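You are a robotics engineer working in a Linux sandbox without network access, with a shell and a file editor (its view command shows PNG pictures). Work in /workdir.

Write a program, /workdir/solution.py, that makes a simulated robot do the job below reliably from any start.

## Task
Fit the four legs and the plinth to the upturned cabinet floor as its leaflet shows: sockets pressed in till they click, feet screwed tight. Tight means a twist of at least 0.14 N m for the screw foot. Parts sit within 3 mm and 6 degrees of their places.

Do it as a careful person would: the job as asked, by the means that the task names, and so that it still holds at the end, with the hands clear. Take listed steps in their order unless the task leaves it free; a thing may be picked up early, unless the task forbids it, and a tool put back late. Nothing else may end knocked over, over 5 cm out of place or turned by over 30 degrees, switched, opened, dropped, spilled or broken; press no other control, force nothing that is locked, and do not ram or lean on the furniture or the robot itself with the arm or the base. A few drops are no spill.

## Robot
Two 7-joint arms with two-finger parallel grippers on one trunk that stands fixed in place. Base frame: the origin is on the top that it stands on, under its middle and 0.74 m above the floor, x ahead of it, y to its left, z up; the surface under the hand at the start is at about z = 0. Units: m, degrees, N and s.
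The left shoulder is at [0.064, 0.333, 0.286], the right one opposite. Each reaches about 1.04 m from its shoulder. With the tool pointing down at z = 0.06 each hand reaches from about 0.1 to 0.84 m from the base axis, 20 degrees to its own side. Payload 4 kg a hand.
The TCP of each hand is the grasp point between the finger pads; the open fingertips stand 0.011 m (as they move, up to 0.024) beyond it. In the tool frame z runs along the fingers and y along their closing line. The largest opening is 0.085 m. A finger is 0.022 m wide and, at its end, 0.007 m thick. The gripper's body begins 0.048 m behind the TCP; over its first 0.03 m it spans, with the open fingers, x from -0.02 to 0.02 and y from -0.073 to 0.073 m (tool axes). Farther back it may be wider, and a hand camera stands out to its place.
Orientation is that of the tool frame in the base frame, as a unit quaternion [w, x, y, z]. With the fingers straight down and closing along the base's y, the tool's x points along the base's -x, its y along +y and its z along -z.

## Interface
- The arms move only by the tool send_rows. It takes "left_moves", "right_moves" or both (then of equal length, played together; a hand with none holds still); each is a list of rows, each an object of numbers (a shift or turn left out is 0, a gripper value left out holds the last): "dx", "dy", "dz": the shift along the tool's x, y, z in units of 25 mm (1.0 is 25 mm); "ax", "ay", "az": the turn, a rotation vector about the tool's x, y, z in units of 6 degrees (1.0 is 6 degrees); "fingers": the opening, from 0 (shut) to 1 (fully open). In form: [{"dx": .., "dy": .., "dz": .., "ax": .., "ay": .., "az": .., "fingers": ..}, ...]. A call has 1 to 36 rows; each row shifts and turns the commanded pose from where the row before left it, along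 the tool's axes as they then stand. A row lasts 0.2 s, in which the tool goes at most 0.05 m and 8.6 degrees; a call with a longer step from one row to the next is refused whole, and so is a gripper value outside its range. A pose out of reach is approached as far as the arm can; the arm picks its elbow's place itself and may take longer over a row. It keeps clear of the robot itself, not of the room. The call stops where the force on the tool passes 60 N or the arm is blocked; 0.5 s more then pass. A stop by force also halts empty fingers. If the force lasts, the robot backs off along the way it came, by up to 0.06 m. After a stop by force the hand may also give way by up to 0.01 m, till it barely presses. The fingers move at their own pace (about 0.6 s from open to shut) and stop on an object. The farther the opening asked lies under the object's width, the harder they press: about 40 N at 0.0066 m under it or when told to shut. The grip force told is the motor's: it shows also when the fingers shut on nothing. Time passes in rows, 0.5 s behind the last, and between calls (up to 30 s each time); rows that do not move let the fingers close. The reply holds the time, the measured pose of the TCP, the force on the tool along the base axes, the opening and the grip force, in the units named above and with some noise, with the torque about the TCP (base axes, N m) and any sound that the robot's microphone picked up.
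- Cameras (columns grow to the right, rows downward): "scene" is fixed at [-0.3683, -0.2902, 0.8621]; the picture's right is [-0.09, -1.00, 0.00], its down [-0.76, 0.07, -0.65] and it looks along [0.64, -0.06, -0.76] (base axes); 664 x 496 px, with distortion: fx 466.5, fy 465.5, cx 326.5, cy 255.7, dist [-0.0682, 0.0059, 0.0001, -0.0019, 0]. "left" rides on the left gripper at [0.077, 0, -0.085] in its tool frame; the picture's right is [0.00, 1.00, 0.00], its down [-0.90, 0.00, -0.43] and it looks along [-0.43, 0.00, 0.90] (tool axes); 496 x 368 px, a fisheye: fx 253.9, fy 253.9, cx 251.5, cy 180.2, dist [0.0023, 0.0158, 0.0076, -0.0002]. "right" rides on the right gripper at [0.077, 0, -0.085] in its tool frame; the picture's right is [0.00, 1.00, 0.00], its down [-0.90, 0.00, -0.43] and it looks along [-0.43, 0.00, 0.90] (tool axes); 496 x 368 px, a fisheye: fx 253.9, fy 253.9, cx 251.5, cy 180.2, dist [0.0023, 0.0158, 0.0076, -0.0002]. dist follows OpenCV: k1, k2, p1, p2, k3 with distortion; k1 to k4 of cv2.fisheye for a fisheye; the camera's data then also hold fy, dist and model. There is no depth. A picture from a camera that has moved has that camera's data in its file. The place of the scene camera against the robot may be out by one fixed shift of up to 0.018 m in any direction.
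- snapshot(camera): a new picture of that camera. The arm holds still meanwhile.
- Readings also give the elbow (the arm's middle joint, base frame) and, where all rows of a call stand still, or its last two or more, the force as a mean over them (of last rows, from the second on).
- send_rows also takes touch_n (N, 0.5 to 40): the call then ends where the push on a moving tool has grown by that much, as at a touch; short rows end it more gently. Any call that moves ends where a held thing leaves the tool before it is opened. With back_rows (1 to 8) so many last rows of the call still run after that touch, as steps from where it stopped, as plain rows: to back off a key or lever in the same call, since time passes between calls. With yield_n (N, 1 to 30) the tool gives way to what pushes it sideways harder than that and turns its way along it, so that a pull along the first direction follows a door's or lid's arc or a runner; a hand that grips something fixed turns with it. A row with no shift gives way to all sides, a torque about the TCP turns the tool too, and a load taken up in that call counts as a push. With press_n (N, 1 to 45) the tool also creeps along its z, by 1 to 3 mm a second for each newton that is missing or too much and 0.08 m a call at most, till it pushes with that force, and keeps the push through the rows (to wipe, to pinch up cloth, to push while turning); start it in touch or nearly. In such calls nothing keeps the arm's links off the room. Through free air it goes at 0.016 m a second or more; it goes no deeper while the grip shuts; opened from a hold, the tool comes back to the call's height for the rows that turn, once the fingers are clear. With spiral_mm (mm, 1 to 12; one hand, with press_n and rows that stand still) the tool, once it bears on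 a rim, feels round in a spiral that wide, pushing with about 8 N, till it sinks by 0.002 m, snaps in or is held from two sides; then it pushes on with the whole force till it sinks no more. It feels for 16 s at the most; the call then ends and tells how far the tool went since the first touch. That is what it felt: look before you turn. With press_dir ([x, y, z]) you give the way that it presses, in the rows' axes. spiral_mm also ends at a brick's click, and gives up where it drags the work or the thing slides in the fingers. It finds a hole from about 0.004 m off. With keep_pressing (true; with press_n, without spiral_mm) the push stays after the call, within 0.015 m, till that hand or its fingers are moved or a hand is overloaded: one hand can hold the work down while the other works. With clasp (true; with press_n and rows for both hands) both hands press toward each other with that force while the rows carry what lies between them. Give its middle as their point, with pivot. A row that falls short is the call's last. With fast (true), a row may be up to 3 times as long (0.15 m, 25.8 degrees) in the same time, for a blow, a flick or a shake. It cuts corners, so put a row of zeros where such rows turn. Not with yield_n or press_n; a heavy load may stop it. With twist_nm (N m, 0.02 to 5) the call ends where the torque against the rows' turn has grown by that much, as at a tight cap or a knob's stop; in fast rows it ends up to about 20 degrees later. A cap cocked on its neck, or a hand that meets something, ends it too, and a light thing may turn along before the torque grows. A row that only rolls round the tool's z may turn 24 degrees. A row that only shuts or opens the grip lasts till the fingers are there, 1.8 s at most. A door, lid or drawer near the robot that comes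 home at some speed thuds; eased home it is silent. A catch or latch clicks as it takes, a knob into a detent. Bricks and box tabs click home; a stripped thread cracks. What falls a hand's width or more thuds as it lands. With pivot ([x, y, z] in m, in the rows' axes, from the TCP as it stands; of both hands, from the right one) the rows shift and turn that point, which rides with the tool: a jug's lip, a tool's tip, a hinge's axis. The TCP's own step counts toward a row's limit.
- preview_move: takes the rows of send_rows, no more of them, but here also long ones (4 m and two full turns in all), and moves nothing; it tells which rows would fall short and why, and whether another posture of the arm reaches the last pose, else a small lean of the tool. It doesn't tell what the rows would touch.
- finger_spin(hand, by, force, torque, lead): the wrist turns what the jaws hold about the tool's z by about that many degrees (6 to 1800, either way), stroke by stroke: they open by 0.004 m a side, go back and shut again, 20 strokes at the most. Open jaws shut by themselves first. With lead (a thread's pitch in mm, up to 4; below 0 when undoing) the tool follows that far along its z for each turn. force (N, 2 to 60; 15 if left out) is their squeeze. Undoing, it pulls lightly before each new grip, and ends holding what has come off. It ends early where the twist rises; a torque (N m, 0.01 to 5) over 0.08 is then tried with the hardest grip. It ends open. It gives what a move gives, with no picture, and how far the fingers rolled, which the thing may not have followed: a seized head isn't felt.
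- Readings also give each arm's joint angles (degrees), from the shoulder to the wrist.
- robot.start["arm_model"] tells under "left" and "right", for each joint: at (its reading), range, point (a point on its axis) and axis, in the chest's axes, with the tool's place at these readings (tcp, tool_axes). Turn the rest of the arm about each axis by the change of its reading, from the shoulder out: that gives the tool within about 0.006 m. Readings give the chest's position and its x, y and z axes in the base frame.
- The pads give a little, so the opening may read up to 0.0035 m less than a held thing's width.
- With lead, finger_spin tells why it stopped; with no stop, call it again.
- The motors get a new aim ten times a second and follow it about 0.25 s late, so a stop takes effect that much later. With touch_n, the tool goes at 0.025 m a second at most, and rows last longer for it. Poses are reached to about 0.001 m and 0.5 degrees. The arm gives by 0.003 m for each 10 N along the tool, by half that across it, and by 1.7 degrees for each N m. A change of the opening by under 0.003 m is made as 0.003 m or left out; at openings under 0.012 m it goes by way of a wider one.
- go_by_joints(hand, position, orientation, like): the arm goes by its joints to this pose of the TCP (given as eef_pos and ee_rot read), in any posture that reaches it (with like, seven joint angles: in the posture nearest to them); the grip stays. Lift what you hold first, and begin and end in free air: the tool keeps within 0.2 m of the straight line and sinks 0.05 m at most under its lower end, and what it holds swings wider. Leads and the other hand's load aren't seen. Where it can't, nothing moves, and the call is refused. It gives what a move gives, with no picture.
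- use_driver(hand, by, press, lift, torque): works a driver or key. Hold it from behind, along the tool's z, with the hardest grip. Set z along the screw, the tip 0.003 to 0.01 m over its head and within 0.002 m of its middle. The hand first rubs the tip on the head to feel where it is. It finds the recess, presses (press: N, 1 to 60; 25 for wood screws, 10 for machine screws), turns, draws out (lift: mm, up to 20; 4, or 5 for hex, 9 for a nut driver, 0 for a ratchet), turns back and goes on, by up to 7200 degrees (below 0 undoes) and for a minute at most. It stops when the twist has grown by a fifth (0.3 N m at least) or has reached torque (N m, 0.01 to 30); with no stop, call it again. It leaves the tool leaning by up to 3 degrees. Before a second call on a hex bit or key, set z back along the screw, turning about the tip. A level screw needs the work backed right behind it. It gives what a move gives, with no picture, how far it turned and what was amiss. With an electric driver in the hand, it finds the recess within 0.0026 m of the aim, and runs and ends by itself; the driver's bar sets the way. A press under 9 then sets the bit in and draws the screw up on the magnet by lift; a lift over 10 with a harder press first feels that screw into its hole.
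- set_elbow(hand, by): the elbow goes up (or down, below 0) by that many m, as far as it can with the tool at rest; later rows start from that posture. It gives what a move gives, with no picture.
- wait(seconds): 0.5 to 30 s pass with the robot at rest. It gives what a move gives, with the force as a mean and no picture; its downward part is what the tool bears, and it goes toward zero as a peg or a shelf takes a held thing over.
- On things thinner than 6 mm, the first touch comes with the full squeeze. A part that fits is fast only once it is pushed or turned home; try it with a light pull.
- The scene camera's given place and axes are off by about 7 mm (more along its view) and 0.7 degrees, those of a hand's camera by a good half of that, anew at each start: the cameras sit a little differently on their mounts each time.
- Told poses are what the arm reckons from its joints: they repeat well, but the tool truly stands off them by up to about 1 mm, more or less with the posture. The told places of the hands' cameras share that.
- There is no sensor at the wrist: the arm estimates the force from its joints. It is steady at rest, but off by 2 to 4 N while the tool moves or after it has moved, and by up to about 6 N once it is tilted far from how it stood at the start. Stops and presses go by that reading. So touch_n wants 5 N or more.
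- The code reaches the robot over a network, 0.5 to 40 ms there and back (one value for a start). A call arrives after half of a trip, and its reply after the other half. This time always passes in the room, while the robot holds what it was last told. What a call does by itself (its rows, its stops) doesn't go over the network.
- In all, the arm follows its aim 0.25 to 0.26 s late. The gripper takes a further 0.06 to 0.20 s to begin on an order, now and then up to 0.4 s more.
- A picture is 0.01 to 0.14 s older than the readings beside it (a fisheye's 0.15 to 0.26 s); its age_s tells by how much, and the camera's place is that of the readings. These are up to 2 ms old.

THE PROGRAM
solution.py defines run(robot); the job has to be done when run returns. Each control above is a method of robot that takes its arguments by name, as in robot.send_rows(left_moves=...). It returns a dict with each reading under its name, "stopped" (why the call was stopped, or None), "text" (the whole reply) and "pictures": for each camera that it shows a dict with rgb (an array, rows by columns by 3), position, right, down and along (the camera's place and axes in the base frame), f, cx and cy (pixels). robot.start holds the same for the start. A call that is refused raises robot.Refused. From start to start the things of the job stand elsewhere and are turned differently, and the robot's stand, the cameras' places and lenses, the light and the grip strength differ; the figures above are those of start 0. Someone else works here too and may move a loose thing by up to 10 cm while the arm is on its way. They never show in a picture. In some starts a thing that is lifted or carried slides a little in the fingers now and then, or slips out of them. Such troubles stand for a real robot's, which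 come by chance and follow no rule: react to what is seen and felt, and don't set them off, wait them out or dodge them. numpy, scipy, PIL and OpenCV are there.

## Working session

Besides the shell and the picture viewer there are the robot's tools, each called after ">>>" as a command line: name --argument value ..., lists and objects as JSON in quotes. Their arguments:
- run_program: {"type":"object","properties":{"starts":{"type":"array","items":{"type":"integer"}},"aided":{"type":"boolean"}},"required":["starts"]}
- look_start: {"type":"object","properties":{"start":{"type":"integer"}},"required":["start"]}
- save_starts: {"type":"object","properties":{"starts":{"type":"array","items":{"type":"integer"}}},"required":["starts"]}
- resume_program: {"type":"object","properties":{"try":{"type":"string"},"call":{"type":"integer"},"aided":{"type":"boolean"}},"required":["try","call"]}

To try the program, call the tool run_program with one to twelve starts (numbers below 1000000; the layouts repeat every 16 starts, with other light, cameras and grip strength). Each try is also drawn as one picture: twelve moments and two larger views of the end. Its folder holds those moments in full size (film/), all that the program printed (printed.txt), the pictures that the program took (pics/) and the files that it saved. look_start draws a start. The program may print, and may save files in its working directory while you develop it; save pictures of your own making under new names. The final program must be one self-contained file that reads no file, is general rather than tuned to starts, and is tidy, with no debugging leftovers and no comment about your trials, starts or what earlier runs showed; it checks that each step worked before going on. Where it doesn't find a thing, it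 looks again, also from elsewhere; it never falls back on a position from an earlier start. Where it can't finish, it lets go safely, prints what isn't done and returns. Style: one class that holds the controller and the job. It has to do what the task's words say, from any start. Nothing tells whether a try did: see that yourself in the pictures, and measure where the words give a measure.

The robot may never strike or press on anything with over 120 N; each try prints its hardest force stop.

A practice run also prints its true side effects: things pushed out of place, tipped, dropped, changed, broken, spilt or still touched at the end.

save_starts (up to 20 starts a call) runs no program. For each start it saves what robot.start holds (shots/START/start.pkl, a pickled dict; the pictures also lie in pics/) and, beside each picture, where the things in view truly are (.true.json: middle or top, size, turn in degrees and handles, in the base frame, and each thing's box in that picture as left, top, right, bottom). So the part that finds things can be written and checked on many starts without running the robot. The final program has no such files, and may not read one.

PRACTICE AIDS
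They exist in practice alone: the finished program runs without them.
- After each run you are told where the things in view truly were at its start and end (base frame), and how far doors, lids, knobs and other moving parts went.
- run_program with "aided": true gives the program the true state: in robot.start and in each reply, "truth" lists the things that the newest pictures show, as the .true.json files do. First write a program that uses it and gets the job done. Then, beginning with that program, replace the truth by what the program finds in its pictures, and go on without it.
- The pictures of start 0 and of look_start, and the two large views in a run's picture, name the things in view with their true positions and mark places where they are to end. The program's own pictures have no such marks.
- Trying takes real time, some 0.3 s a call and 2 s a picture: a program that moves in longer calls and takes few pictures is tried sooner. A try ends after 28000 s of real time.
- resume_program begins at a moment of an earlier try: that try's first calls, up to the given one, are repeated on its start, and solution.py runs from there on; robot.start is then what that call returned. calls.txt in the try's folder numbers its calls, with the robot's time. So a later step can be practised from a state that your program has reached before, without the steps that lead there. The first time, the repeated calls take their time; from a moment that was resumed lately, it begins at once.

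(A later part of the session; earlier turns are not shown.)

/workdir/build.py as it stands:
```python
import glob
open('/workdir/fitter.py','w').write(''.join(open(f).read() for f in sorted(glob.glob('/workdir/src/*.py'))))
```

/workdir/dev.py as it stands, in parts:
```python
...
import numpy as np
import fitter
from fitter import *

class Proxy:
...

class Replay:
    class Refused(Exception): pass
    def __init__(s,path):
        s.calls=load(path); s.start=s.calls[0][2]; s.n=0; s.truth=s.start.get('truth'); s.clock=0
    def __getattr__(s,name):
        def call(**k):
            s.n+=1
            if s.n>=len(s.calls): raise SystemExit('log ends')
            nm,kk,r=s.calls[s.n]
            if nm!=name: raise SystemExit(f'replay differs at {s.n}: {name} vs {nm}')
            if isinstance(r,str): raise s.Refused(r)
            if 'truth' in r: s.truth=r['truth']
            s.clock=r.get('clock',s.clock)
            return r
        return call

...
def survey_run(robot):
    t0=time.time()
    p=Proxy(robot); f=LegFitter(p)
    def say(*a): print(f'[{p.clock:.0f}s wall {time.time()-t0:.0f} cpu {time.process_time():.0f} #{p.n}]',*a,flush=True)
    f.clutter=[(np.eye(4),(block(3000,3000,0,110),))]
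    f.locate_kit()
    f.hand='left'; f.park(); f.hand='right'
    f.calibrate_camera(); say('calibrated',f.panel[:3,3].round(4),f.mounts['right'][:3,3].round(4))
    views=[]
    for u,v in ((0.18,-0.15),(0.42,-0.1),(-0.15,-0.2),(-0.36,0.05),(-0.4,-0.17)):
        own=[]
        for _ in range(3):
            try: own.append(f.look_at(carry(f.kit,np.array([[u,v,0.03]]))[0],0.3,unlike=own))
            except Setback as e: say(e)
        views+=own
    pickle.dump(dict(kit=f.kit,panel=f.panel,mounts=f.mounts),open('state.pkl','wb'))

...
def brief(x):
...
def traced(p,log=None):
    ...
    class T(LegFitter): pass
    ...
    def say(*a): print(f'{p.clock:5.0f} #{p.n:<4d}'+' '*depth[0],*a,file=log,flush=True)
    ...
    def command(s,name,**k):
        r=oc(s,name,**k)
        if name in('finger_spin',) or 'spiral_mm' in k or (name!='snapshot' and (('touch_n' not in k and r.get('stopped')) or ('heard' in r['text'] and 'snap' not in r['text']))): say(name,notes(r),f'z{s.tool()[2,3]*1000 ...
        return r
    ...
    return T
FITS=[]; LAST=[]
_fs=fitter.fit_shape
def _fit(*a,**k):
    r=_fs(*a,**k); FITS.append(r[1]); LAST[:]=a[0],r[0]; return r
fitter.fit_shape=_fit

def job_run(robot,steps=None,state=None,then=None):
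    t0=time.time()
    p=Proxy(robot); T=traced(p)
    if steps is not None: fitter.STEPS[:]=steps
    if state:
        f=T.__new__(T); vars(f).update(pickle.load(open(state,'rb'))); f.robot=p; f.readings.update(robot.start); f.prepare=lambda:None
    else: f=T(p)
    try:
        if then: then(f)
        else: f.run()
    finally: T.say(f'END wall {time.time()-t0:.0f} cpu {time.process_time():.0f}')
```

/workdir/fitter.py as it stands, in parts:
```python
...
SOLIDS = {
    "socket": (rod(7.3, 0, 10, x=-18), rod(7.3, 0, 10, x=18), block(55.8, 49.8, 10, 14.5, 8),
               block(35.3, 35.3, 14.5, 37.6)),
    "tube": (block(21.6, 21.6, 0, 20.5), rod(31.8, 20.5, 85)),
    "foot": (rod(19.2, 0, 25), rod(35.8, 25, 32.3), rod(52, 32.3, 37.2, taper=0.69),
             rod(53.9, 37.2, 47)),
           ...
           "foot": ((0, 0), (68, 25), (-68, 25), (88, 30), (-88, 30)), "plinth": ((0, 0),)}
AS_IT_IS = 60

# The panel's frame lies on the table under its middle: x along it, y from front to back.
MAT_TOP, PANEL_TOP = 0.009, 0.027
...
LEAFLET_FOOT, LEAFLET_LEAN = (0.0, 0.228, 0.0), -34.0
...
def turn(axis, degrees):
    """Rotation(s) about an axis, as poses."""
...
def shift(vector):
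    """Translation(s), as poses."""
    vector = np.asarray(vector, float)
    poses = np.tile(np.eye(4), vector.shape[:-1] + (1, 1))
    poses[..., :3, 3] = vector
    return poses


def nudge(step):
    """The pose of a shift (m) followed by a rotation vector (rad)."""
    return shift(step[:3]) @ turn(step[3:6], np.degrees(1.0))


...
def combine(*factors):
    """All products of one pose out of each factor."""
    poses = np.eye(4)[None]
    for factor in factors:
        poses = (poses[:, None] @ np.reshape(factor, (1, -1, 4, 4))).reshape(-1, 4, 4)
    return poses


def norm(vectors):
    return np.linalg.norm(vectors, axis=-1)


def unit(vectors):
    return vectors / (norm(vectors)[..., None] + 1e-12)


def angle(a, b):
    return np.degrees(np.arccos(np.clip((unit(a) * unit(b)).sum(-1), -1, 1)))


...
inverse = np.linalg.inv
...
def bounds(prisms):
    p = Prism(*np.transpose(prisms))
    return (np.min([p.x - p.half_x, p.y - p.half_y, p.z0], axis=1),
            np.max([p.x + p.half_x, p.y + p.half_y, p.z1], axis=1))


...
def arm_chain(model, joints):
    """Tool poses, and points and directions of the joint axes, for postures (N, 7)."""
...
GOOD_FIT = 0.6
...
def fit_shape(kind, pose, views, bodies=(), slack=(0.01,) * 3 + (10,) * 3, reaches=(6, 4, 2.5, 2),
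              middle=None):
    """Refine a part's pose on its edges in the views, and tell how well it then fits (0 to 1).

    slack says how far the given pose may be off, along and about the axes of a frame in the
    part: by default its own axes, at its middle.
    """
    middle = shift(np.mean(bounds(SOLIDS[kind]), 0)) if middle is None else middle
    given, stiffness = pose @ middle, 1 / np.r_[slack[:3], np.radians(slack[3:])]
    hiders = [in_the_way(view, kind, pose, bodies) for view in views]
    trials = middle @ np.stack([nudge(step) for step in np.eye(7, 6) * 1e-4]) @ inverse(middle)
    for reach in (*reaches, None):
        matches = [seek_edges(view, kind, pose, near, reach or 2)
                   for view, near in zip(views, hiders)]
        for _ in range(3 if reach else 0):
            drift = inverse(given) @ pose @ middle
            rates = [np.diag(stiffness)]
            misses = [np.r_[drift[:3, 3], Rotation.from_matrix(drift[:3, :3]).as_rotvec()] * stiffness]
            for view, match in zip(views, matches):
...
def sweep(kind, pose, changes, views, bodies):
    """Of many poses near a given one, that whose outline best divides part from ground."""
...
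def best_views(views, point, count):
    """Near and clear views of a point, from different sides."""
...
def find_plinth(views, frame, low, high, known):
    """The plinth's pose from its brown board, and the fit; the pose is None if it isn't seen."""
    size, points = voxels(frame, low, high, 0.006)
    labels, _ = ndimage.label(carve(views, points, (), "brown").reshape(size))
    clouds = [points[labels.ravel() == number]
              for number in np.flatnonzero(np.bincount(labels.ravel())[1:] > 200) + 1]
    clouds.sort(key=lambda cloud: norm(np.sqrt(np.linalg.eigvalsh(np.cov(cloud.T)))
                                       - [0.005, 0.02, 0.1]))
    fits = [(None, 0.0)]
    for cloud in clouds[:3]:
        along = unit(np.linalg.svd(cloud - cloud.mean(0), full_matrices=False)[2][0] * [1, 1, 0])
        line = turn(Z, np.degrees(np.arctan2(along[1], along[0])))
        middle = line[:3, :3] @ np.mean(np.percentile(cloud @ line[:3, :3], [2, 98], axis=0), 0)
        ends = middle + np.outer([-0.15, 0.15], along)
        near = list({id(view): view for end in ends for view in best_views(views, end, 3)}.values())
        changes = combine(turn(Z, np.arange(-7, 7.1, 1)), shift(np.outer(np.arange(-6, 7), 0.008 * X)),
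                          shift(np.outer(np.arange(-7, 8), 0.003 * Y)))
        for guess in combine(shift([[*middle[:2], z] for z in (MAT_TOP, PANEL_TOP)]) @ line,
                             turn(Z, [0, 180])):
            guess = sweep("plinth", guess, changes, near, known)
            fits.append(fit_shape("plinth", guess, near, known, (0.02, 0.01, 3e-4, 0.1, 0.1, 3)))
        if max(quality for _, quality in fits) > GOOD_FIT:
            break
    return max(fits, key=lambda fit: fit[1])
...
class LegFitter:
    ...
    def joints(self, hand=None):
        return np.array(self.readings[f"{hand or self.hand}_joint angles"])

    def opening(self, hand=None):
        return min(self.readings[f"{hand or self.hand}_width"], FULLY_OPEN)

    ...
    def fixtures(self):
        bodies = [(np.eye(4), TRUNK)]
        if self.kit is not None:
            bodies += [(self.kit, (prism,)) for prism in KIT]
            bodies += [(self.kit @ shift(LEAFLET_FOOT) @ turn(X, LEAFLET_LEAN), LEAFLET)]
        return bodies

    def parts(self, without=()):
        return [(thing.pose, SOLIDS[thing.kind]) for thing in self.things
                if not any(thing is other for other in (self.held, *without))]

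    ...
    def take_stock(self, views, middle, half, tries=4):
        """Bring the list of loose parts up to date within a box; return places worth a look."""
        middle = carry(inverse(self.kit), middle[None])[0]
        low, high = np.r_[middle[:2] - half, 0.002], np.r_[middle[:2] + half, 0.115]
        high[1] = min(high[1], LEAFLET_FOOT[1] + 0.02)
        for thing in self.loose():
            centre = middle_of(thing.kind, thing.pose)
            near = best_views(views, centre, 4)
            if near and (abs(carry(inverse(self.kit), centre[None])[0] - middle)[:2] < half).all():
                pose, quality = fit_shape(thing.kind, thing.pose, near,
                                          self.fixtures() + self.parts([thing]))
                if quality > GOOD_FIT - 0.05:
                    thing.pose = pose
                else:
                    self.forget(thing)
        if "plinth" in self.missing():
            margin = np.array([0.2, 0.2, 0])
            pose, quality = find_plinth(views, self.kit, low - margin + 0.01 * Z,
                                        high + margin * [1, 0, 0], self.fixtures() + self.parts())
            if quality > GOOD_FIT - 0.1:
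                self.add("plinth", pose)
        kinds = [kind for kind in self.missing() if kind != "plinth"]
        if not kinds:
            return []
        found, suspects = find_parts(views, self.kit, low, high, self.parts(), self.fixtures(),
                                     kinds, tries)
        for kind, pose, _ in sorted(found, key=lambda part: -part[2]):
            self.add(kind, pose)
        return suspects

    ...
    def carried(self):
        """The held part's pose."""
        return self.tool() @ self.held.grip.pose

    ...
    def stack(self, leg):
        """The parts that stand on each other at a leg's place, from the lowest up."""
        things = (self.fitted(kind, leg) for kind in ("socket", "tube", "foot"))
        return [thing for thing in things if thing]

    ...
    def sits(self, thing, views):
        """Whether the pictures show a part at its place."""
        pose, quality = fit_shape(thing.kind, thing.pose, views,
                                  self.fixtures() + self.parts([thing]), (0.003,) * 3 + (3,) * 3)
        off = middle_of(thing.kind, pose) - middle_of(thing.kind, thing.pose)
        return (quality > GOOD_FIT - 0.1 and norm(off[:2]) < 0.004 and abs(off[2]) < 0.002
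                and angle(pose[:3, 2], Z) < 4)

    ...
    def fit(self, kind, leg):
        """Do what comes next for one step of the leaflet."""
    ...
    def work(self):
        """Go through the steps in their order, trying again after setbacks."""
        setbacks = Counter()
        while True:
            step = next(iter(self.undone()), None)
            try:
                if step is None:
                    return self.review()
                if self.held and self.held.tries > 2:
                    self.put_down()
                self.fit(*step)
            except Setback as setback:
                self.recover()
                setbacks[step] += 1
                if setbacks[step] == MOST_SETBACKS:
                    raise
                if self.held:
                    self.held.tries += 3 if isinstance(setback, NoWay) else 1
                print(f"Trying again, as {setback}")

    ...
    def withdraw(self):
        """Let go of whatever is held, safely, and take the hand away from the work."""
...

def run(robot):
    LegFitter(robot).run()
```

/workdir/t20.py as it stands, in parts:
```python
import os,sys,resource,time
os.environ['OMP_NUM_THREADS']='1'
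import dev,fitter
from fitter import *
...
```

```bash
cd /workdir; python3 - <<'E'
def sub(path,a,b):
    s=open(path).read(); assert s.count(a)==1,(path,a,s.count(a)); open(path,'w').write(s.replace(a,b))
H='src/00_head.py'; V='src/10_vision.py'; P='src/15_parts.py'; R='src/20_robot.py'; S='src/25_search.py'; L='src/30_plan.py'; N='src/40_handle.py'; J='src/50_job.py'
s=open(P).read(); i=s.index('    fits = [(None, 0.0)]\n    for cloud in clouds[:3]:')
open(P,'w').write(s[:i]+'''    random, best = np.random.default_rng(0), (None, 0.0)
    board = shift(np.mean(bounds(SOLIDS["plinth"][:1]), 0))
    for cloud in clouds[:3] * 2:
        along = unit(np.linalg.svd(cloud - cloud.mean(0), full_matrices=False)[2][0] * [1, 1, 0])
        line = turn(Z, np.degrees(np.arctan2(along[1], along[0])))
        middle = line[:3, :3] @ np.mean(np.percentile(cloud @ line[:3, :3], [2, 98], axis=0), 0)
        ends = middle + np.outer([-0.15, 0.15], along)
        near = list({id(view): view for end in ends for view in best_views(views, end, 3)}.values())
        for guess in combine(shift(middle) @ line, turn(Z, [0, 180]), turn(X, PLINTH_ROLLS),
                             inverse(board)):
            for scale in (1, 1, 0.6, 0.4, 0.2):
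                steps = random.normal(0, [0.02, 0.008, 0.008, 0.12, 0.04, 0.04], (600, 6))
                changes = board @ nudge(np.r_[np.zeros((1, 6)), scale * steps]) @ inverse(board)
                guess = sweep("plinth", guess, changes, near, known)
            best = max(best, fit_shape("plinth", guess, near, known), key=lambda fit: fit[1])
        if best[1] > GOOD_FIT + 0.05:
            break
    return best
''')
sub(H,'''    """The pose of a shift (m) followed by a rotation vector (rad)."""
    return shift(step[:3]) @ turn(step[3:6], np.degrees(1.0))''','''    """The pose(s) of a shift (m) followed by a rotation vector (rad)."""
    return shift(step[..., :3]) @ turn(step[..., 3:6], np.degrees(1.0))''')
sub(P,'np.stack([nudge(step) for step in np.eye(7, 6) * 1e-4])','nudge(np.eye(7, 6) * 1e-4)')
sub(H,'AS_IT_IS = 60','''AS_IT_IS = 60
# How the plinth can lie: on its edge, propped on its rings either way up, or on its face.
PLINTH_ROLLS = (0, -31, -158, 90)''')
sub(S,'''            margin = np.array([0.2, 0.2, 0])
            pose, quality = find_plinth(views, self.kit, low - margin + 0.01 * Z,
                                        high + margin * [1, 0, 0], self.fixtures() + self.parts())
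''','''            pose, quality = find_plinth(views, self.kit, low - [0.2, 0.2, -0.004],
                                        np.minimum(high + 0.2, [1, LEAFLET_FOOT[1] + 0.02, 0.16]),
                                        self.fixtures() + self.parts())
''')
sub(J,'''        return (quality > GOOD_FIT - 0.1 and norm(off[:2]) < 0.004 and abs(off[2]) < 0.002
                and angle(pose[:3, 2], Z) < 4)''','''        return (quality > GOOD_FIT - (0.2 if thing.kind == "plinth" else 0.1)
                and norm(off[:2]) < 0.004 and abs(off[2]) < 0.002 and angle(pose[:3, 2], Z) < 4)''')
sub(J,'''        except Setback as setback:
            print(f"Giving up, as {setback}")
        finally:
            self.withdraw()
''','''        except Setback as setback:
            print(f"Giving up, as {setback}")
        except Exception as fault:
            print(f"Giving up after a fault: {fault!r}")
        self.withdraw()
''')
E
python3 build.py
python3 - <<'E'
s=open('/workdir/dev.py').read()
s=s.replace('''        r=oc(s,name,**k)
''','''        r=inject(s,name,k,oc,say) if INJECT else None
        if r is None: r=oc(s,name,**k)
''')
s=s.replace('''FITS=[]; LAST=[]''','''INJECT=[]; SEEN={'grip':None,'lifts':Counter(),'calls':Counter()}
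def inject(s,name,k,oc,say):
    """Let the held thing go during a carry, to practise the recovery."""
    if not s.held or name not in('go_by_joints','send_rows'): return None
    if SEEN['grip'] is not s.held.grip: SEEN['grip']=s.held.grip; SEEN['lifts'][s.held.kind]+=1; SEEN['calls'].clear()
    key=name if name=='go_by_joints' else 'touch' if 'touch_n' in k else 'rows'
    SEEN['calls'][key]+=1
    for item in INJECT:
        kind,nth,what,count,share=item
        if (kind,nth,what,count)==(s.held.kind,SEEN['lifts'][kind],key,SEEN['calls'][key]):
            INJECT.remove(item)
            if name=='go_by_joints':
                q=s.joints()+(np.array(k['like'])-s.joints())*share; g=arm_chain(s.arm,q[None])[0][0]; x,y,z,w=Rotation.from_matrix(g[:3,:3]).as_quat().tolist()
                k=dict(k,position=g[:3,3].tolist(),orientation=[w,x,y,z],like=q.tolist())
            else: m=s.hand+'_moves'; k=dict(k,**{m:k[m][:max(1,round(len(k[m])*share))]})
            oc(s,name,**k); say('!! INJECT drop',item,brief(s.carried()))
            oc(s,'send_rows',**{s.hand+'_moves':[{'fingers':min(1,(s.opening()+.012)/.085)}]})
            oc(s,'wait',seconds=0.5)
            r=oc(s,'send_rows',**{s.hand+'_moves':[{'fingers':0.0}]})
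            return dict(r,stopped='the held thing left the tool')
FITS=[]; LAST=[]''')
s=s.replace('''    finally: T.say(f'END''','''    except Exception: T.say(traceback.format_exc()); raise
    finally: T.say(f'END''')
s=s.replace('''            except Setback as e:
                depth[0]-=1''','''            except Exception as e:
                if not isinstance(e,Setback) and not hasattr(e,'told'): say(traceback.format_exc())
                depth[0]-=1''')
open('/workdir/dev.py','w').write(s)
E
cat > mkdev.py <<'E'
"""mkdev.py [python expr: {start: injections}] -> self-contained traced solution.py"""
import sys,re
f=open('fitter.py').read(); f=f[:f.rindex('def run(robot):')]
d=open('dev.py').read().replace('import fitter\nfrom fitter import *\n','').replace('_fs=fitter.fit_shape','_fs=fit_shape').replace('fitter.fit_shape=_fit','fit_shape=_fit').replace('fitter.STEPS','STEPS')
d=d[:d.index('class Replay')]+d[d.index("KN={"):]
d=re.sub(r'    if state:\n.*\n    else: f=T\(p\)','    f=T(p)',d)
open('solution.py','w').write("import os\nos.environ['OMP_NUM_THREADS']='1'\n"+f+d+f'''
PLAN={sys.argv[1] if len(sys.argv)>1 else {}}
def run(robot):
    INJECT[:]=PLAN.get(int(os.getcwd().split('start')[-1]),[])
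    job_run(robot)
''')
E
python3 mkdev.py "{
100:[('socket',2,'go_by_joints',1,.5),('foot',2,'go_by_joints',1,.8)],
101:[('tube',2,'go_by_joints',1,.6),('foot',3,'touch',1,1)],
102:[('socket',3,'touch',1,1),('tube',4,'go_by_joints',1,.9)],
103:[('plinth',1,'rows',1,1),('foot',1,'go_by_joints',1,.4)],
104:[('tube',1,'rows',2,1),('socket',4,'go_by_joints',1,.85)],
105:[('plinth',1,'go_by_joints',1,.7),('socket',1,'rows',2,1)],
106:[('tube',3,'touch',1,1),('foot',4,'go_by_joints',1,.6)],
107:[('plinth',1,'touch',8,1),('tube',2,'touch',4,1)],
}"; python3 -c "import solution; print(len(solution.PLAN))"; python3 t20.py 019_start8 | tail -2
```

```text
8
find_parts 243 -> 271 cur 231
['plinth', 'foot', 'foot', 'foot', 'foot', 'tube', 'tube', 'socket', 'socket', 'tube', 'socket', 'socket', 'tube'] 271 195
```

>>> run_program --starts '[100,101,102,103,104,105,106,107,108,109]' --aided true

```text
start 100: the program ran to its end; ended at 457 s after 355 calls; force stops 0; side effects: none; picture: runs/020_start100/film.png
truly, at the start (base frame, m): leg tube middle [0.173, -0.377, 0.043], turned -95.0 degrees; leg tube middle [0.662, -0.661, 0.052], turned -165.0 degrees; leg tube middle [0.3, -0.091, 0.052], turned 77.0 degrees; leg tube middle [0.718, -0.7, 0.043], turned 44.0 degrees; plinth board middle [0.535, -0.229, 0.047], turned -45.0 degrees; leg socket middle [0.09, -0.233, 0.019], turned 134.0 degrees; leg socket middle [0.467, -0.634, 0.019], turned 58.0 degrees; leg socket middle [0.145, -0.021, 0.028], turned 147.0 degrees; leg socket middle [0.556, -0.689, 0.019], turned -57.0 degrees; screw foot middle [0.218, -0.208, 0.033], turned 21.0 degrees; screw foot middle [0.587, -0.523, 0.035], turned -45.0 degrees; screw foot middle [0.03,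 -0.161, 0.024], turned 81.0 degrees; screw foot middle [0.602, -0.772, 0.024], turned -76.0 degrees; cabinet floor panel middle [0.417, -0.347, 0.018], turned -45.0 degrees; leg leaflet middle [0.643, -0.121, 0.133], turned -45.0 degrees; leg kit board middle [0.449, -0.315, 0.018], turned -45.0 degrees
truly, at the end (base frame, m): leg tube middle [0.173, -0.377, 0.043], turned -95.0 degrees; leg tube middle [0.664, -0.66, 0.052], turned -163.0 degrees; leg tube middle [0.3, -0.091, 0.052], turned 77.0 degrees; leg tube middle [0.718, -0.7, 0.043], turned 44.0 degrees; plinth board middle [0.535, -0.228, 0.047], turned -45.0 degrees; leg socket middle [0.371, -0.202, 0.036], turned 135.0 degrees; leg socket middle [0.29, -0.283, 0.036], turned 135.0 degrees; leg socket middle [0.481, -0.474, 0.036], turned -45.0 degrees; leg socket middle [0.57, -0.746, 0.019], turned 61.0 degrees; screw foot middle [0.218, -0.208, 0.033], turned 21.0 degrees; screw foot middle [0.587, -0.523, 0.035], turned -45.0 degrees; screw foot middle [0.03, -0.161, 0.024], turned 81.0 degrees; screw foot middle [0.639, -0.764, 0.018], turned -61.0 degrees; cabinet floor panel middle [0.417, -0.346, 0.018], turned -45.0 degrees; leg kit board middle [0.449, -0.315, 0.018], turned -45.0 degrees
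found no way there; nothing moved
Taking another way, as go_by_joints was refused: it found no way there; nothing moved
Taking another way, as go_by_joints was refused: it found no way there; nothing moved
Trying again, as there is no clear way for the arm
Taking another way, as go_by_joints was refused: it found no way there; nothing moved
Taking another way, as go_by_joints was refused: it found no way there; nothing moved
Taking another way, as go_by_joints was refused: it found no way there; nothing moved
Taking another way, as go_by_joints was refused: it found no way there; nothing moved
Taking another way, as go_by_joints was refused: it found no way there; nothing moved
Taking another way, as go_by_joints was refused: it found no way there; nothing moved
Taking another way, as go_by_joints was refused: it found no way there; nothing moved
Taking another way, as go_by_joints was refused: it found no way there; nothing moved
Trying again, as there is no clear way for the arm
Taking another way, as go_by_joints was refused: it found no way there; nothing moved
Taking another way, as go_by_joints was refused: it found no way there; nothing moved
Taking another way, as go_by_joints was refused: it found no way there; nothing moved
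Taking another way, as go_by_joints was refused: it found no way there; nothing moved
Taking another way, as go_by_joints was refused: it found no way there; nothing moved
Taking another way, as go_by_joints was refused: it found no way there; nothing moved
Taking another way, as go_by_joints was refused: it found no way there; nothing moved
Taking another way, as go_by_joints was refused: it found no way there; nothing moved
Giving up, as there is no clear way for the arm
Taking another way, as go_by_joints was refused: it found no way there; nothing moved
Taking another way, as go_by_joints was refused: it found no way there; nothing moved
Taking another way, as go_by_joints was refused: it found no way there; nothing moved
Taking another way, as go_by_joints was refused: it found no way there; nothing moved
Taking another way, as go_by_joints was refused: it found no way there; nothing moved
Taking another way, as go_by_joints was refused: it found no way there; nothing moved
Taking another way, as go_by_joints was refused: it found no way there; nothing moved
Taking another way, as go_by_joints was refused: it found no way there; nothing moved
Not done: 1 x socket
Not done: 4 x tube
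Not done: 1 x plinth
Not done: 4 x foot

start 101: the program ran to its end; ended at 1505 s after 681 calls; force stops 0; side effects: none; picture: runs/020_start101/film.png
truly, at the start (base frame, m): leg tube middle [0.043, -0.229, 0.043], turned 164.0 degrees; leg tube middle [0.77, -0.725, 0.016], turned 41.0 degrees; leg tube middle [0.354, -0.059, 0.052], turned -131.0 degrees; leg tube middle [0.572, -0.695, 0.043], turned 93.0 degrees; plinth board middle [0.564, -0.195, 0.047], turned 135.0 degrees; leg socket middle [0.156, -0.242, 0.019], turned 66.0 degrees; leg socket middle [0.406, -0.498, 0.019], turned 175.0 degrees; leg socket middle [0.156, -0.138, 0.03], turned -45.0 degrees; leg socket middle [0.629, -0.642, 0.028], turned -9.0 degrees; screw foot middle [0.218, -0.306, 0.024], turned -26.0 degrees; screw foot middle [0.655, -0.75, 0.024], turned -107.0 degrees; screw foot middle [0.25, -0.112, 0.033], turned -115.0 degrees; screw foot middle [0.66, -0.518, 0.033], turned -116.0 degrees; leg leaflet middle [0.678, -0.086, 0.133], turned -45.0 degrees; cabinet floor panel middle [0.452, -0.311, 0.018], turned -45.0 degrees; leg kit board middle [0.484, -0.279, 0.018], turned -45.0 degrees
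truly, at the end (base frame, m): leg tube middle [0.407, -0.166, 0.078], turned 43.0 degrees; leg tube middle [0.598, -0.357, 0.078], turned 133.0 degrees; leg tube middle [0.517, -0.438, 0.078], turned -137.0 degrees; leg tube middle [0.326, -0.247, 0.078], turned 133.0 degrees; plinth board middle [0.41, -0.354, 0.065], turned -45.0 degrees; leg socket middle [0.598, -0.357, 0.036], turned -45.0 degrees; leg socket middle [0.326, -0.247, 0.036], turned 135.0 degrees; leg socket middle [0.407, -0.166, 0.036], turned -45.0 degrees; leg socket middle [0.517, -0.438, 0.036], turned -45.0 degrees; screw foot middle [0.598, -0.357, 0.12], turned -62.0 degrees; screw foot middle [0.407, -0.166, 0.12], turned 179.0 degrees; screw foot middle [0.517, -0.438, 0.12], turned 131.0 degrees; screw foot middle [0.326, -0.247, 0.12], turned -145.0 degrees; cabinet floor panel middle [0.453, -0.311, 0.018], turned -45.0 degrees; leg kit board middle [0.485, -0.279, 0.018], turned -45.0 degrees
Trying again, as a move was stopped: the held thing left the tool
Trying again, as the foot is not between the fingers

start 102: the program ran to its end; ended at 1771 s after 865 calls; force stops 0; side effects: none; picture: runs/020_start102/film.png
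truly, at the start (base frame, m): leg tube middle [0.205, -0.188, 0.052], turned 145.0 degrees; leg tube middle [0.495, -0.774, 0.043], turned 143.0 degrees; leg tube middle [0.272, -0.071, 0.052], turned -41.0 degrees; leg tube middle [0.745, -0.741, 0.016], turned -130.0 degrees; plinth board middle [0.535, -0.229, 0.047], turned -45.0 degrees; leg socket middle [0.204, 0.003, 0.028], turned 176.0 degrees; leg socket middle [0.433, -0.59, 0.019], turned -104.0 degrees; leg socket middle [0.093, -0.198, 0.023], turned 96.0 degrees; leg socket middle [0.59, -0.643, 0.03], turned -45.0 degrees; screw foot middle [0.175, -0.368, 0.024], turned 77.0 degrees; screw foot middle [0.549, -0.701, 0.024], turned -148.0 degrees; screw foot middle [-0.021, -0.162, 0.024], turned 29.0 degrees; screw foot middle [0.648, -0.585, 0.035], turned -45.0 degrees; leg leaflet middle [0.643, -0.121, 0.133], turned -45.0 degrees; cabinet floor panel middle [0.417, -0.347, 0.018], turned -45.0 degrees; leg kit board middle [0.449, -0.315, 0.018], turned -45.0 degrees
truly, at the end (base frame, m): leg tube middle [0.481, -0.474, 0.078], turned 133.0 degrees; leg tube middle [0.291, -0.283, 0.078], turned 134.0 degrees; leg tube middle [0.372, -0.201, 0.078], turned -47.0 degrees; leg tube middle [0.562, -0.393, 0.078], turned 133.0 degrees; plinth board middle [0.375, -0.39, 0.065], turned -45.0 degrees; leg socket middle [0.291, -0.283, 0.036], turned -45.0 degrees; leg socket middle [0.372, -0.202, 0.036], turned 135.0 degrees; leg socket middle [0.562, -0.393, 0.036], turned 135.0 degrees; leg socket middle [0.481, -0.474, 0.036], turned -45.0 degrees; screw foot middle [0.372, -0.201, 0.12], turned 75.0 degrees; screw foot middle [0.291, -0.283, 0.12], turned -95.0 degrees; screw foot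 middle [0.562, -0.393, 0.12], turned -15.0 degrees; screw foot middle [0.481, -0.474, 0.12], turned -14.0 degrees; cabinet floor panel middle [0.417, -0.347, 0.018], turned -45.0 degrees; leg kit board middle [0.449, -0.315, 0.018], turned -45.0 degrees
Trying again, as the hand did not get round the socket
Trying again, as a move was stopped: the held thing left the tool
Trying again, as a move was stopped: the held thing left the tool
Trying again, as the plinth does not sit as it should
Trying again, as the plinth does not sit as it should
Trying again, as the plinth does not sit as it should
Trying again, as the plinth does not sit as it should

start 103: the program ran to its end; ended at 938 s after 553 calls; force stops 6, the hardest at 156 N; side effects: none; picture: runs/020_start103/film.png
truly, at the start (base frame, m): leg tube middle [0.189, -0.173, 0.052], turned -74.0 degrees; leg tube middle [0.575, -0.806, 0.043], turned 0.0 degrees; leg tube middle [0.212, -0.377, 0.043], turned -20.0 degrees; leg tube middle [0.702, -0.646, 0.052], turned -45.0 degrees; plinth board middle [0.535, -0.229, 0.047], turned -45.0 degrees; leg socket middle [0.137, -0.267, 0.019], turned 120.0 degrees; leg socket middle [0.515, -0.68, 0.019], turned 81.0 degrees; leg socket middle [0.199, -0.008, 0.028], turned -61.0 degrees; leg socket middle [0.59, -0.643, 0.03], turned -45.0 degrees; screw foot middle [0.327, -0.069, 0.033], turned -33.0 degrees; screw foot middle [0.587, -0.523, 0.035], turned -45.0 degrees; screw foot middle [0.144, -0.086, 0.031], turned 178.0 degrees; screw foot middle [0.648, -0.585, 0.035], turned -45.0 degrees; leg leaflet middle [0.643, -0.121, 0.133], turned -45.0 degrees; cabinet floor panel middle [0.417, -0.347, 0.018], turned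 -45.0 degrees; leg kit board middle [0.449, -0.315, 0.018], turned -45.0 degrees
truly, at the end (base frame, m): leg tube middle [0.47, -0.489, 0.079], turned -137.0 degrees; leg tube middle [0.283, -0.293, 0.078], turned -47.0 degrees; leg tube middle [0.367, -0.214, 0.078], turned 43.0 degrees; leg tube middle [0.552, -0.411, 0.078], turned -47.0 degrees; plinth board middle [0.268, -0.495, 0.02], turned 132.0 degrees; leg socket middle [0.552, -0.412, 0.036], turned -47.0 degrees; leg socket middle [0.283, -0.293, 0.036], turned 133.0 degrees; leg socket middle [0.469, -0.49, 0.037], turned 133.0 degrees; leg socket middle [0.367, -0.215, 0.036], turned 133.0 degrees; screw foot middle [0.327, -0.081, 0.033], turned -35.0 degrees; screw foot middle [0.573, -0.543, 0.035], turned -47.0 degrees; screw foot middle [0.144, -0.093, 0.031], turned 176.0 degrees; screw foot middle [0.632, -0.606, 0.035], turned -47.0 degrees; cabinet floor panel middle [0.409, -0.361, 0.018], turned -47.0 degrees; leg kit board middle [0.441, -0.331, 0.018], turned -47.0 degrees
Trying again, as something has come near the plinth
Trying again, as a move was stopped: the held thing left the tool
Trying again, as a move was stopped: stopped (left hand): the force on the tool passed its limit at 89 N (the readings are from after the stop); the commanded pose is now the measured one
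Trying again, as a move was stopped: stopped (left hand): the force on the tool passed its limit at 87 N (the readings are from after the stop); the commanded pose is now the measured one
Trying again, as a move was stopped: stopped (left hand): the force on the tool passed its limit at 74 N (the readings are from after the stop); the commanded pose is now the measured one
Trying again, as a move was stopped: stopped (left hand): the force on the tool passed its limit at 156 N (the readings are from after the stop); the commanded pose is now the measured one
Trying again, as a move was stopped: stopped (left hand): the force on the tool passed its limit at 79 N (the readings are from after the stop); the commanded pose is now the measured one
Trying again, as a move was stopped: stopped (left hand): the force on the tool passed its limit at 87 N (the readings are from after the stop); the commanded pose is now the measured one
Trying again, as a move was stopped: stopped in row 3 (right hand): the force on the tool changed by as much as was asked; the commanded pose now lies on the row's line, as far along as the tool got
Giving up, as a move was stopped: stopped in row 4 (right hand): the force on the tool changed by as much as was asked; the commanded pose now lies on the row's line, as far along as the tool got
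Not done: 1 x plinth
Not done: 4 x foot

start 104: the program ran to its end; ended at 1469 s after 667 calls; force stops 0; side effects: none; picture: runs/020_start104/film.png
truly, at the start (base frame, m): leg tube middle [-0.014, -0.178, 0.016], turned -53.0 degrees; leg tube middle [0.495, -0.745, 0.043], turned 81.0 degrees; leg tube middle [0.28, -0.108, 0.052], turned 126.0 degrees; leg tube middle [0.738, -0.661, 0.052], turned -93.0 degrees; plinth board middle [0.535, -0.229, 0.047], turned -45.0 degrees; leg socket middle [0.126, -0.255, 0.019], turned 139.0 degrees; leg socket middle [0.375, -0.567, 0.019], turned -67.0 degrees; leg socket middle [0.185, -0.371, 0.019], turned -151.0 degrees; leg socket middle [0.662, -0.709, 0.032], turned -61.0 degrees; screw foot middle [0.179, -0.115, 0.035], turned -126.0 degrees; screw foot middle [0.587, -0.523, 0.035], turned -45.0 degrees; screw foot middle [0.221, 0.003, 0.033], turned 6.0 degrees; screw foot middle [0.648, -0.585, 0.035], turned -45.0 degrees; leg leaflet middle [0.643, -0.121, 0.133], turned -45.0 degrees; cabinet floor panel middle [0.417, -0.347, 0.018], turned -45.0 degrees; leg kit board middle [0.449, -0.315, 0.018], turned -45.0 degrees
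truly, at the end (base frame, m): leg tube middle [0.562, -0.393, 0.078], turned -137.0 degrees; leg tube middle [0.372, -0.202, 0.078], turned 133.0 degrees; leg tube middle [0.481, -0.474, 0.078], turned 43.0 degrees; leg tube middle [0.29, -0.283, 0.078], turned -137.0 degrees; plinth board middle [0.374, -0.39, 0.065], turned -45.0 degrees; leg socket middle [0.562, -0.393, 0.036], turned -45.0 degrees; leg socket middle [0.291, -0.283, 0.036], turned 135.0 degrees; leg socket middle [0.372, -0.202, 0.036], turned -45.0 degrees; leg socket middle [0.481, -0.474, 0.036], turned -45.0 degrees; screw foot middle [0.481, -0.474, 0.12], turned 114.0 degrees; screw foot middle [0.29, -0.283, 0.12], turned -7.0 degrees; screw foot middle [0.562, -0.393, 0.12], turned -58.0 degrees; screw foot middle [0.372, -0.202, 0.12], turned -36.0 degrees; cabinet floor panel middle [0.417, -0.347, 0.018], turned -45.0 degrees; leg kit board middle [0.449, -0.315, 0.018], turned -45.0 degrees
Trying again, as a move was stopped: the held thing left the tool
Trying again, as the tube is not between the fingers

start 105: the program ran to its end; ended at 866 s after 577 calls; force stops 0; side effects: none; picture: runs/020_start105/film.png
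truly, at the start (base frame, m): leg tube middle [0.175, -0.057, 0.052], turned 169.0 degrees; leg tube middle [0.548, -0.768, 0.043], turned -174.0 degrees; leg tube middle [0.354, -0.087, 0.052], turned -7.0 degrees; leg tube middle [0.698, -0.687, 0.052], turned 158.0 degrees; plinth board middle [0.535, -0.229, 0.047], turned -45.0 degrees; leg socket middle [0.154, -0.287, 0.019], turned 78.0 degrees; leg socket middle [0.51, -0.644, 0.019], turned 37.0 degrees; leg socket middle [0.185, -0.172, 0.028], turned -171.0 degrees; leg socket middle [0.591, -0.704, 0.019], turned -57.0 degrees; screw foot middle [0.034, -0.206, 0.024], turned 148.0 degrees; screw foot middle [0.587, -0.523, 0.035], turned -45.0 degrees; screw foot middle [0.271, -0.05, 0.033], turned -59.0 degrees; screw foot middle [0.648, -0.585, 0.035], turned -45.0 degrees; leg leaflet middle [0.643, -0.121, 0.133], turned -45.0 degrees; cabinet floor panel middle [0.417, -0.347, 0.018], turned -45.0 degrees; leg kit board middle [0.449, -0.315, 0.018], turned -45.0 degrees
truly, at the end (base frame, m): leg tube middle [0.513, -0.444, 0.078], turned 135.0 degrees; leg tube middle [0.403, -0.17, 0.078], turned -45.0 degrees; leg tube middle [0.32, -0.254, 0.078], turned -45.0 degrees; leg tube middle [0.595, -0.361, 0.078], turned -135.0 degrees; plinth board middle [0.462, -0.303, 0.072], turned -45.0 degrees; leg socket middle [0.403, -0.171, 0.036], turned 135.0 degrees; leg socket middle [0.322, -0.253, 0.037], turned 135.0 degrees; leg socket middle [0.595, -0.361, 0.036], turned 135.0 degrees; leg socket middle [0.514, -0.443, 0.037], turned -45.0 degrees; screw foot middle [0.034, -0.206, 0.024], turned 148.0 degrees; screw foot middle [0.31, -0.665, 0.024], turned -77.0 degrees; screw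 foot middle [0.319, -0.005, 0.027], turned -54.0 degrees; screw foot middle [0.681, -0.553, 0.035], turned -45.0 degrees; cabinet floor panel middle [0.45, -0.315, 0.018], turned -45.0 degrees; leg kit board middle [0.481, -0.283, 0.018], turned -45.0 degrees
Trying again, as the socket is not between the fingers
Trying again, as a move was stopped: the held thing left the tool
Trying again, as the fingers did not shut on the plinth
Trying again, as the fingers did not shut on the plinth
Trying again, as the fingers did not shut on the plinth
Trying again, as the fingers did not shut on the plinth
Trying again, as the fingers did not shut on the plinth
Trying again, as the foot is not where it was
Trying again, as the fingers did not shut on the plinth
Trying again, as the fingers did not shut on the plinth
Giving up, as the fingers did not shut on the plinth
Not done: 1 x plinth
Not done: 4 x foot

start 106: the program ran to its end; ended at 1593 s after 729 calls; force stops 0; side effects: none; picture: runs/020_start106/film.png
truly, at the start (base frame, m): leg tube middle [0.279, -0.038, 0.052], turned -75.0 degrees; leg tube middle [0.687, -0.708, 0.052], turned 87.0 degrees; leg tube middle [0.003, -0.145, 0.016], turned -48.0 degrees; leg tube middle [0.583, -0.715, 0.043], turned -5.0 degrees; plinth board middle [0.571, -0.193, 0.047], turned -45.0 degrees; leg socket middle [0.143, -0.255, 0.019], turned 26.0 degrees; leg socket middle [0.446, -0.527, 0.019], turned -43.0 degrees; leg socket middle [0.105, -0.163, 0.019], turned -114.0 degrees; leg socket middle [0.621, -0.649, 0.024], turned -48.0 degrees; screw foot middle [0.249, -0.181, 0.033], turned 161.0 degrees; screw foot middle [0.622, -0.488, 0.035], turned -45.0 degrees; screw foot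 middle [0.361, -0.073, 0.033], turned 28.0 degrees; screw foot middle [0.718, -0.588, 0.033], turned -133.0 degrees; leg leaflet middle [0.678, -0.086, 0.133], turned -45.0 degrees; cabinet floor panel middle [0.453, -0.311, 0.018], turned -45.0 degrees; leg kit board middle [0.484, -0.279, 0.018], turned -45.0 degrees
truly, at the end (base frame, m): leg tube middle [0.325, -0.248, 0.078], turned -137.0 degrees; leg tube middle [0.598, -0.357, 0.078], turned -47.0 degrees; leg tube middle [0.406, -0.166, 0.078], turned -47.0 degrees; leg tube middle [0.517, -0.438, 0.078], turned 43.0 degrees; plinth board middle [0.41, -0.355, 0.065], turned -45.0 degrees; leg socket middle [0.598, -0.357, 0.036], turned 135.0 degrees; leg socket middle [0.325, -0.248, 0.036], turned -45.0 degrees; leg socket middle [0.517, -0.438, 0.036], turned 135.0 degrees; leg socket middle [0.406, -0.166, 0.036], turned -45.0 degrees; screw foot middle [0.406, -0.166, 0.12], turned 178.0 degrees; screw foot middle [0.325, -0.248, 0.12], turned -16.0 degrees; screw foot middle [0.517, -0.438, 0.12], turned -25.0 degrees; screw foot middle [0.598, -0.357, 0.12], turned -19.0 degrees; cabinet floor panel middle [0.453, -0.311, 0.018], turned -45.0 degrees; leg kit board middle [0.484, -0.279, 0.018], turned -45.0 degrees
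Trying again, as the tube is not between the fingers
Trying again, as a move was stopped: the held thing left the tool
Trying again, as a move was stopped: stopped (right hand): the held thing left the tool; the commanded pose is now the measured one

start 107: the program ran to its end; ended at 1564 s after 723 calls; force stops 0; side effects: none; picture: runs/020_start107/film.png
truly, at the start (base frame, m): leg tube middle [0.291, -0.045, 0.052], turned -143.0 degrees; leg tube middle [0.611, -0.778, 0.016], turned -46.0 degrees; leg tube middle [0.213, -0.025, 0.052], turned -61.0 degrees; leg tube middle [0.702, -0.646, 0.052], turned -45.0 degrees; plinth board middle [0.535, -0.229, 0.047], turned -45.0 degrees; leg socket middle [-0.015, -0.165, 0.019], turned -2.0 degrees; leg socket middle [0.489, -0.628, 0.019], turned -75.0 degrees; leg socket middle [0.121, 0.036, 0.019], turned -75.0 degrees; leg socket middle [0.573, -0.705, 0.019], turned -20.0 degrees; screw foot middle [0.219, -0.379, 0.024], turned -76.0 degrees; screw foot middle [0.587, -0.523, 0.035], turned -45.0 degrees; screw foot middle [0.26, -0.129, 0.033], turned -57.0 degrees; screw foot middle [0.648, -0.585, 0.035], turned -45.0 degrees; leg leaflet middle [0.643, -0.121, 0.133], turned -45.0 degrees; cabinet floor panel middle [0.417, -0.347, 0.018], turned -45.0 degrees; leg kit board middle [0.449, -0.315, 0.018], turned -45.0 degrees
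truly, at the end (base frame, m): leg tube middle [0.29, -0.283, 0.078], turned 135.0 degrees; leg tube middle [0.562, -0.393, 0.078], turned -47.0 degrees; leg tube middle [0.48, -0.474, 0.078], turned -137.0 degrees; leg tube middle [0.372, -0.202, 0.078], turned -47.0 degrees; plinth board middle [0.373, -0.391, 0.065], turned -45.0 degrees; leg socket middle [0.562, -0.393, 0.036], turned -45.0 degrees; leg socket middle [0.48, -0.474, 0.036], turned -45.0 degrees; leg socket middle [0.29, -0.283, 0.036], turned -45.0 degrees; leg socket middle [0.372, -0.202, 0.036], turned 135.0 degrees; screw foot middle [0.562, -0.393, 0.12], turned -92.0 degrees; screw foot middle [0.48, -0.474, 0.12], turned -48.0 degrees; screw foot middle [0.29, -0.283, 0.12], turned -104.0 degrees; screw foot middle [0.372, -0.202, 0.12], turned -51.0 degrees; cabinet floor panel middle [0.417, -0.347, 0.018], turned -45.0 degrees; leg kit board middle [0.449, -0.315, 0.018], turned -45.0 degrees
Trying again, as the hand did not get round the socket
Trying again, as a move was stopped: the held thing left the tool
Trying again, as the plinth is not between the fingers

start 108: the program ran to its end; ended at 1377 s after 616 calls; force stops 0; side effects: none; picture: runs/020_start108/film.png
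truly, at the start (base frame, m): leg tube middle [0.305, -0.081, 0.052], turned -56.0 degrees; leg tube middle [0.522, -0.764, 0.043], turned -44.0 degrees; leg tube middle [0.098, -0.131, 0.052], turned -99.0 degrees; leg tube middle [0.77, -0.748, 0.016], turned 60.0 degrees; plinth board middle [0.552, -0.246, 0.047], turned -45.0 degrees; leg socket middle [0.011, -0.196, 0.019], turned 44.0 degrees; leg socket middle [0.435, -0.619, 0.019], turned -138.0 degrees; leg socket middle [0.189, -0.361, 0.019], turned -156.0 degrees; leg socket middle [0.555, -0.691, 0.019], turned -45.0 degrees; screw foot middle [0.279, -0.163, 0.033], turned -149.0 degrees; screw foot middle [0.587, -0.523, 0.035], turned -45.0 degrees; screw foot middle [0.226, -0.034, 0.033], turned 86.0 degrees; screw foot middle [0.658, -0.633, 0.033], turned -20.0 degrees; leg leaflet middle [0.643, -0.121, 0.133], turned -45.0 degrees; cabinet floor panel middle [0.417, -0.347, 0.018], turned -45.0 degrees; leg kit board middle [0.449, -0.315, 0.018], turned -45.0 degrees
truly, at the end (base frame, m): leg tube middle [0.481, -0.474, 0.078], turned -46.0 degrees; leg tube middle [0.29, -0.283, 0.078], turned -47.0 degrees; leg tube middle [0.371, -0.202, 0.078], turned -137.0 degrees; leg tube middle [0.563, -0.393, 0.078], turned 43.0 degrees; plinth board middle [0.375, -0.39, 0.065], turned -45.0 degrees; leg socket middle [0.563, -0.393, 0.036], turned -45.0 degrees; leg socket middle [0.29, -0.283, 0.036], turned 135.0 degrees; leg socket middle [0.371, -0.202, 0.036], turned -45.0 degrees; leg socket middle [0.481, -0.474, 0.036], turned -45.0 degrees; screw foot middle [0.29, -0.283, 0.12], turned 176.0 degrees; screw foot middle [0.371, -0.202, 0.12], turned -6.0 degrees; screw foot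 middle [0.481, -0.474, 0.12], turned -44.0 degrees; screw foot middle [0.563, -0.393, 0.12], turned -34.0 degrees; cabinet floor panel middle [0.418, -0.347, 0.018], turned -45.0 degrees; leg kit board middle [0.449, -0.315, 0.018], turned -45.0 degrees
Taking another way, as go_by_joints was refused: it found no way there; nothing moved
Taking another way, as go_by_joints was refused: it found no way there; nothing moved
Taking another way, as go_by_joints was refused: it found no way there; nothing moved

start 109: the program ran to its end; ended at 1349 s after 588 calls; force stops 0; side effects: none; picture: runs/020_start109/film.png
truly, at the start (base frame, m): leg tube middle [0.213, -0.141, 0.052], turned -157.0 degrees; leg tube middle [0.703, -0.802, 0.016], turned 35.0 degrees; leg tube middle [0.182, -0.072, 0.052], turned -152.0 degrees; leg tube middle [0.567, -0.81, 0.043], turned -146.0 degrees; plinth board middle [0.535, -0.229, 0.047], turned -45.0 degrees; leg socket middle [0.05, -0.204, 0.019], turned 141.0 degrees; leg socket middle [0.423, -0.606, 0.019], turned 74.0 degrees; leg socket middle [0.255, -0.035, 0.028], turned 53.0 degrees; leg socket middle [0.609, -0.662, 0.03], turned 21.0 degrees; screw foot middle [0.314, -0.113, 0.033], turned -4.0 degrees; screw foot middle [0.587, -0.523, 0.035], turned -45.0 degrees; screw foot middle [0.152, -0.009, 0.033], turned 122.0 degrees; screw foot middle [0.648, -0.585, 0.035], turned -45.0 degrees; leg leaflet middle [0.649, -0.124, 0.133], turned -44.0 degrees; cabinet floor panel middle [0.417, -0.347, 0.018], turned -45.0 degrees; leg kit board middle [0.449, -0.315, 0.018], turned -45.0 degrees
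truly, at the end (base frame, m): leg tube middle [0.482, -0.474, 0.078], turned 133.0 degrees; leg tube middle [0.563, -0.393, 0.078], turned -47.0 degrees; leg tube middle [0.372, -0.202, 0.078], turned -137.0 degrees; leg tube middle [0.291, -0.283, 0.078], turned -137.0 degrees; plinth board middle [0.374, -0.39, 0.065], turned -45.0 degrees; leg socket middle [0.563, -0.393, 0.036], turned 135.0 degrees; leg socket middle [0.482, -0.474, 0.036], turned 135.0 degrees; leg socket middle [0.291, -0.283, 0.036], turned 135.0 degrees; leg socket middle [0.372, -0.202, 0.036], turned 135.0 degrees; screw foot middle [0.482, -0.474, 0.12], turned -79.0 degrees; screw foot middle [0.291, -0.283, 0.12], turned -21.0 degrees; screw foot middle [0.563, -0.393, 0.12], turned 41.0 degrees; screw foot middle [0.372, -0.202, 0.12], turned -43.0 degrees; cabinet floor panel middle [0.418, -0.346, 0.018], turned -45.0 degrees; leg kit board middle [0.449, -0.315, 0.018], turned -45.0 degrees
```

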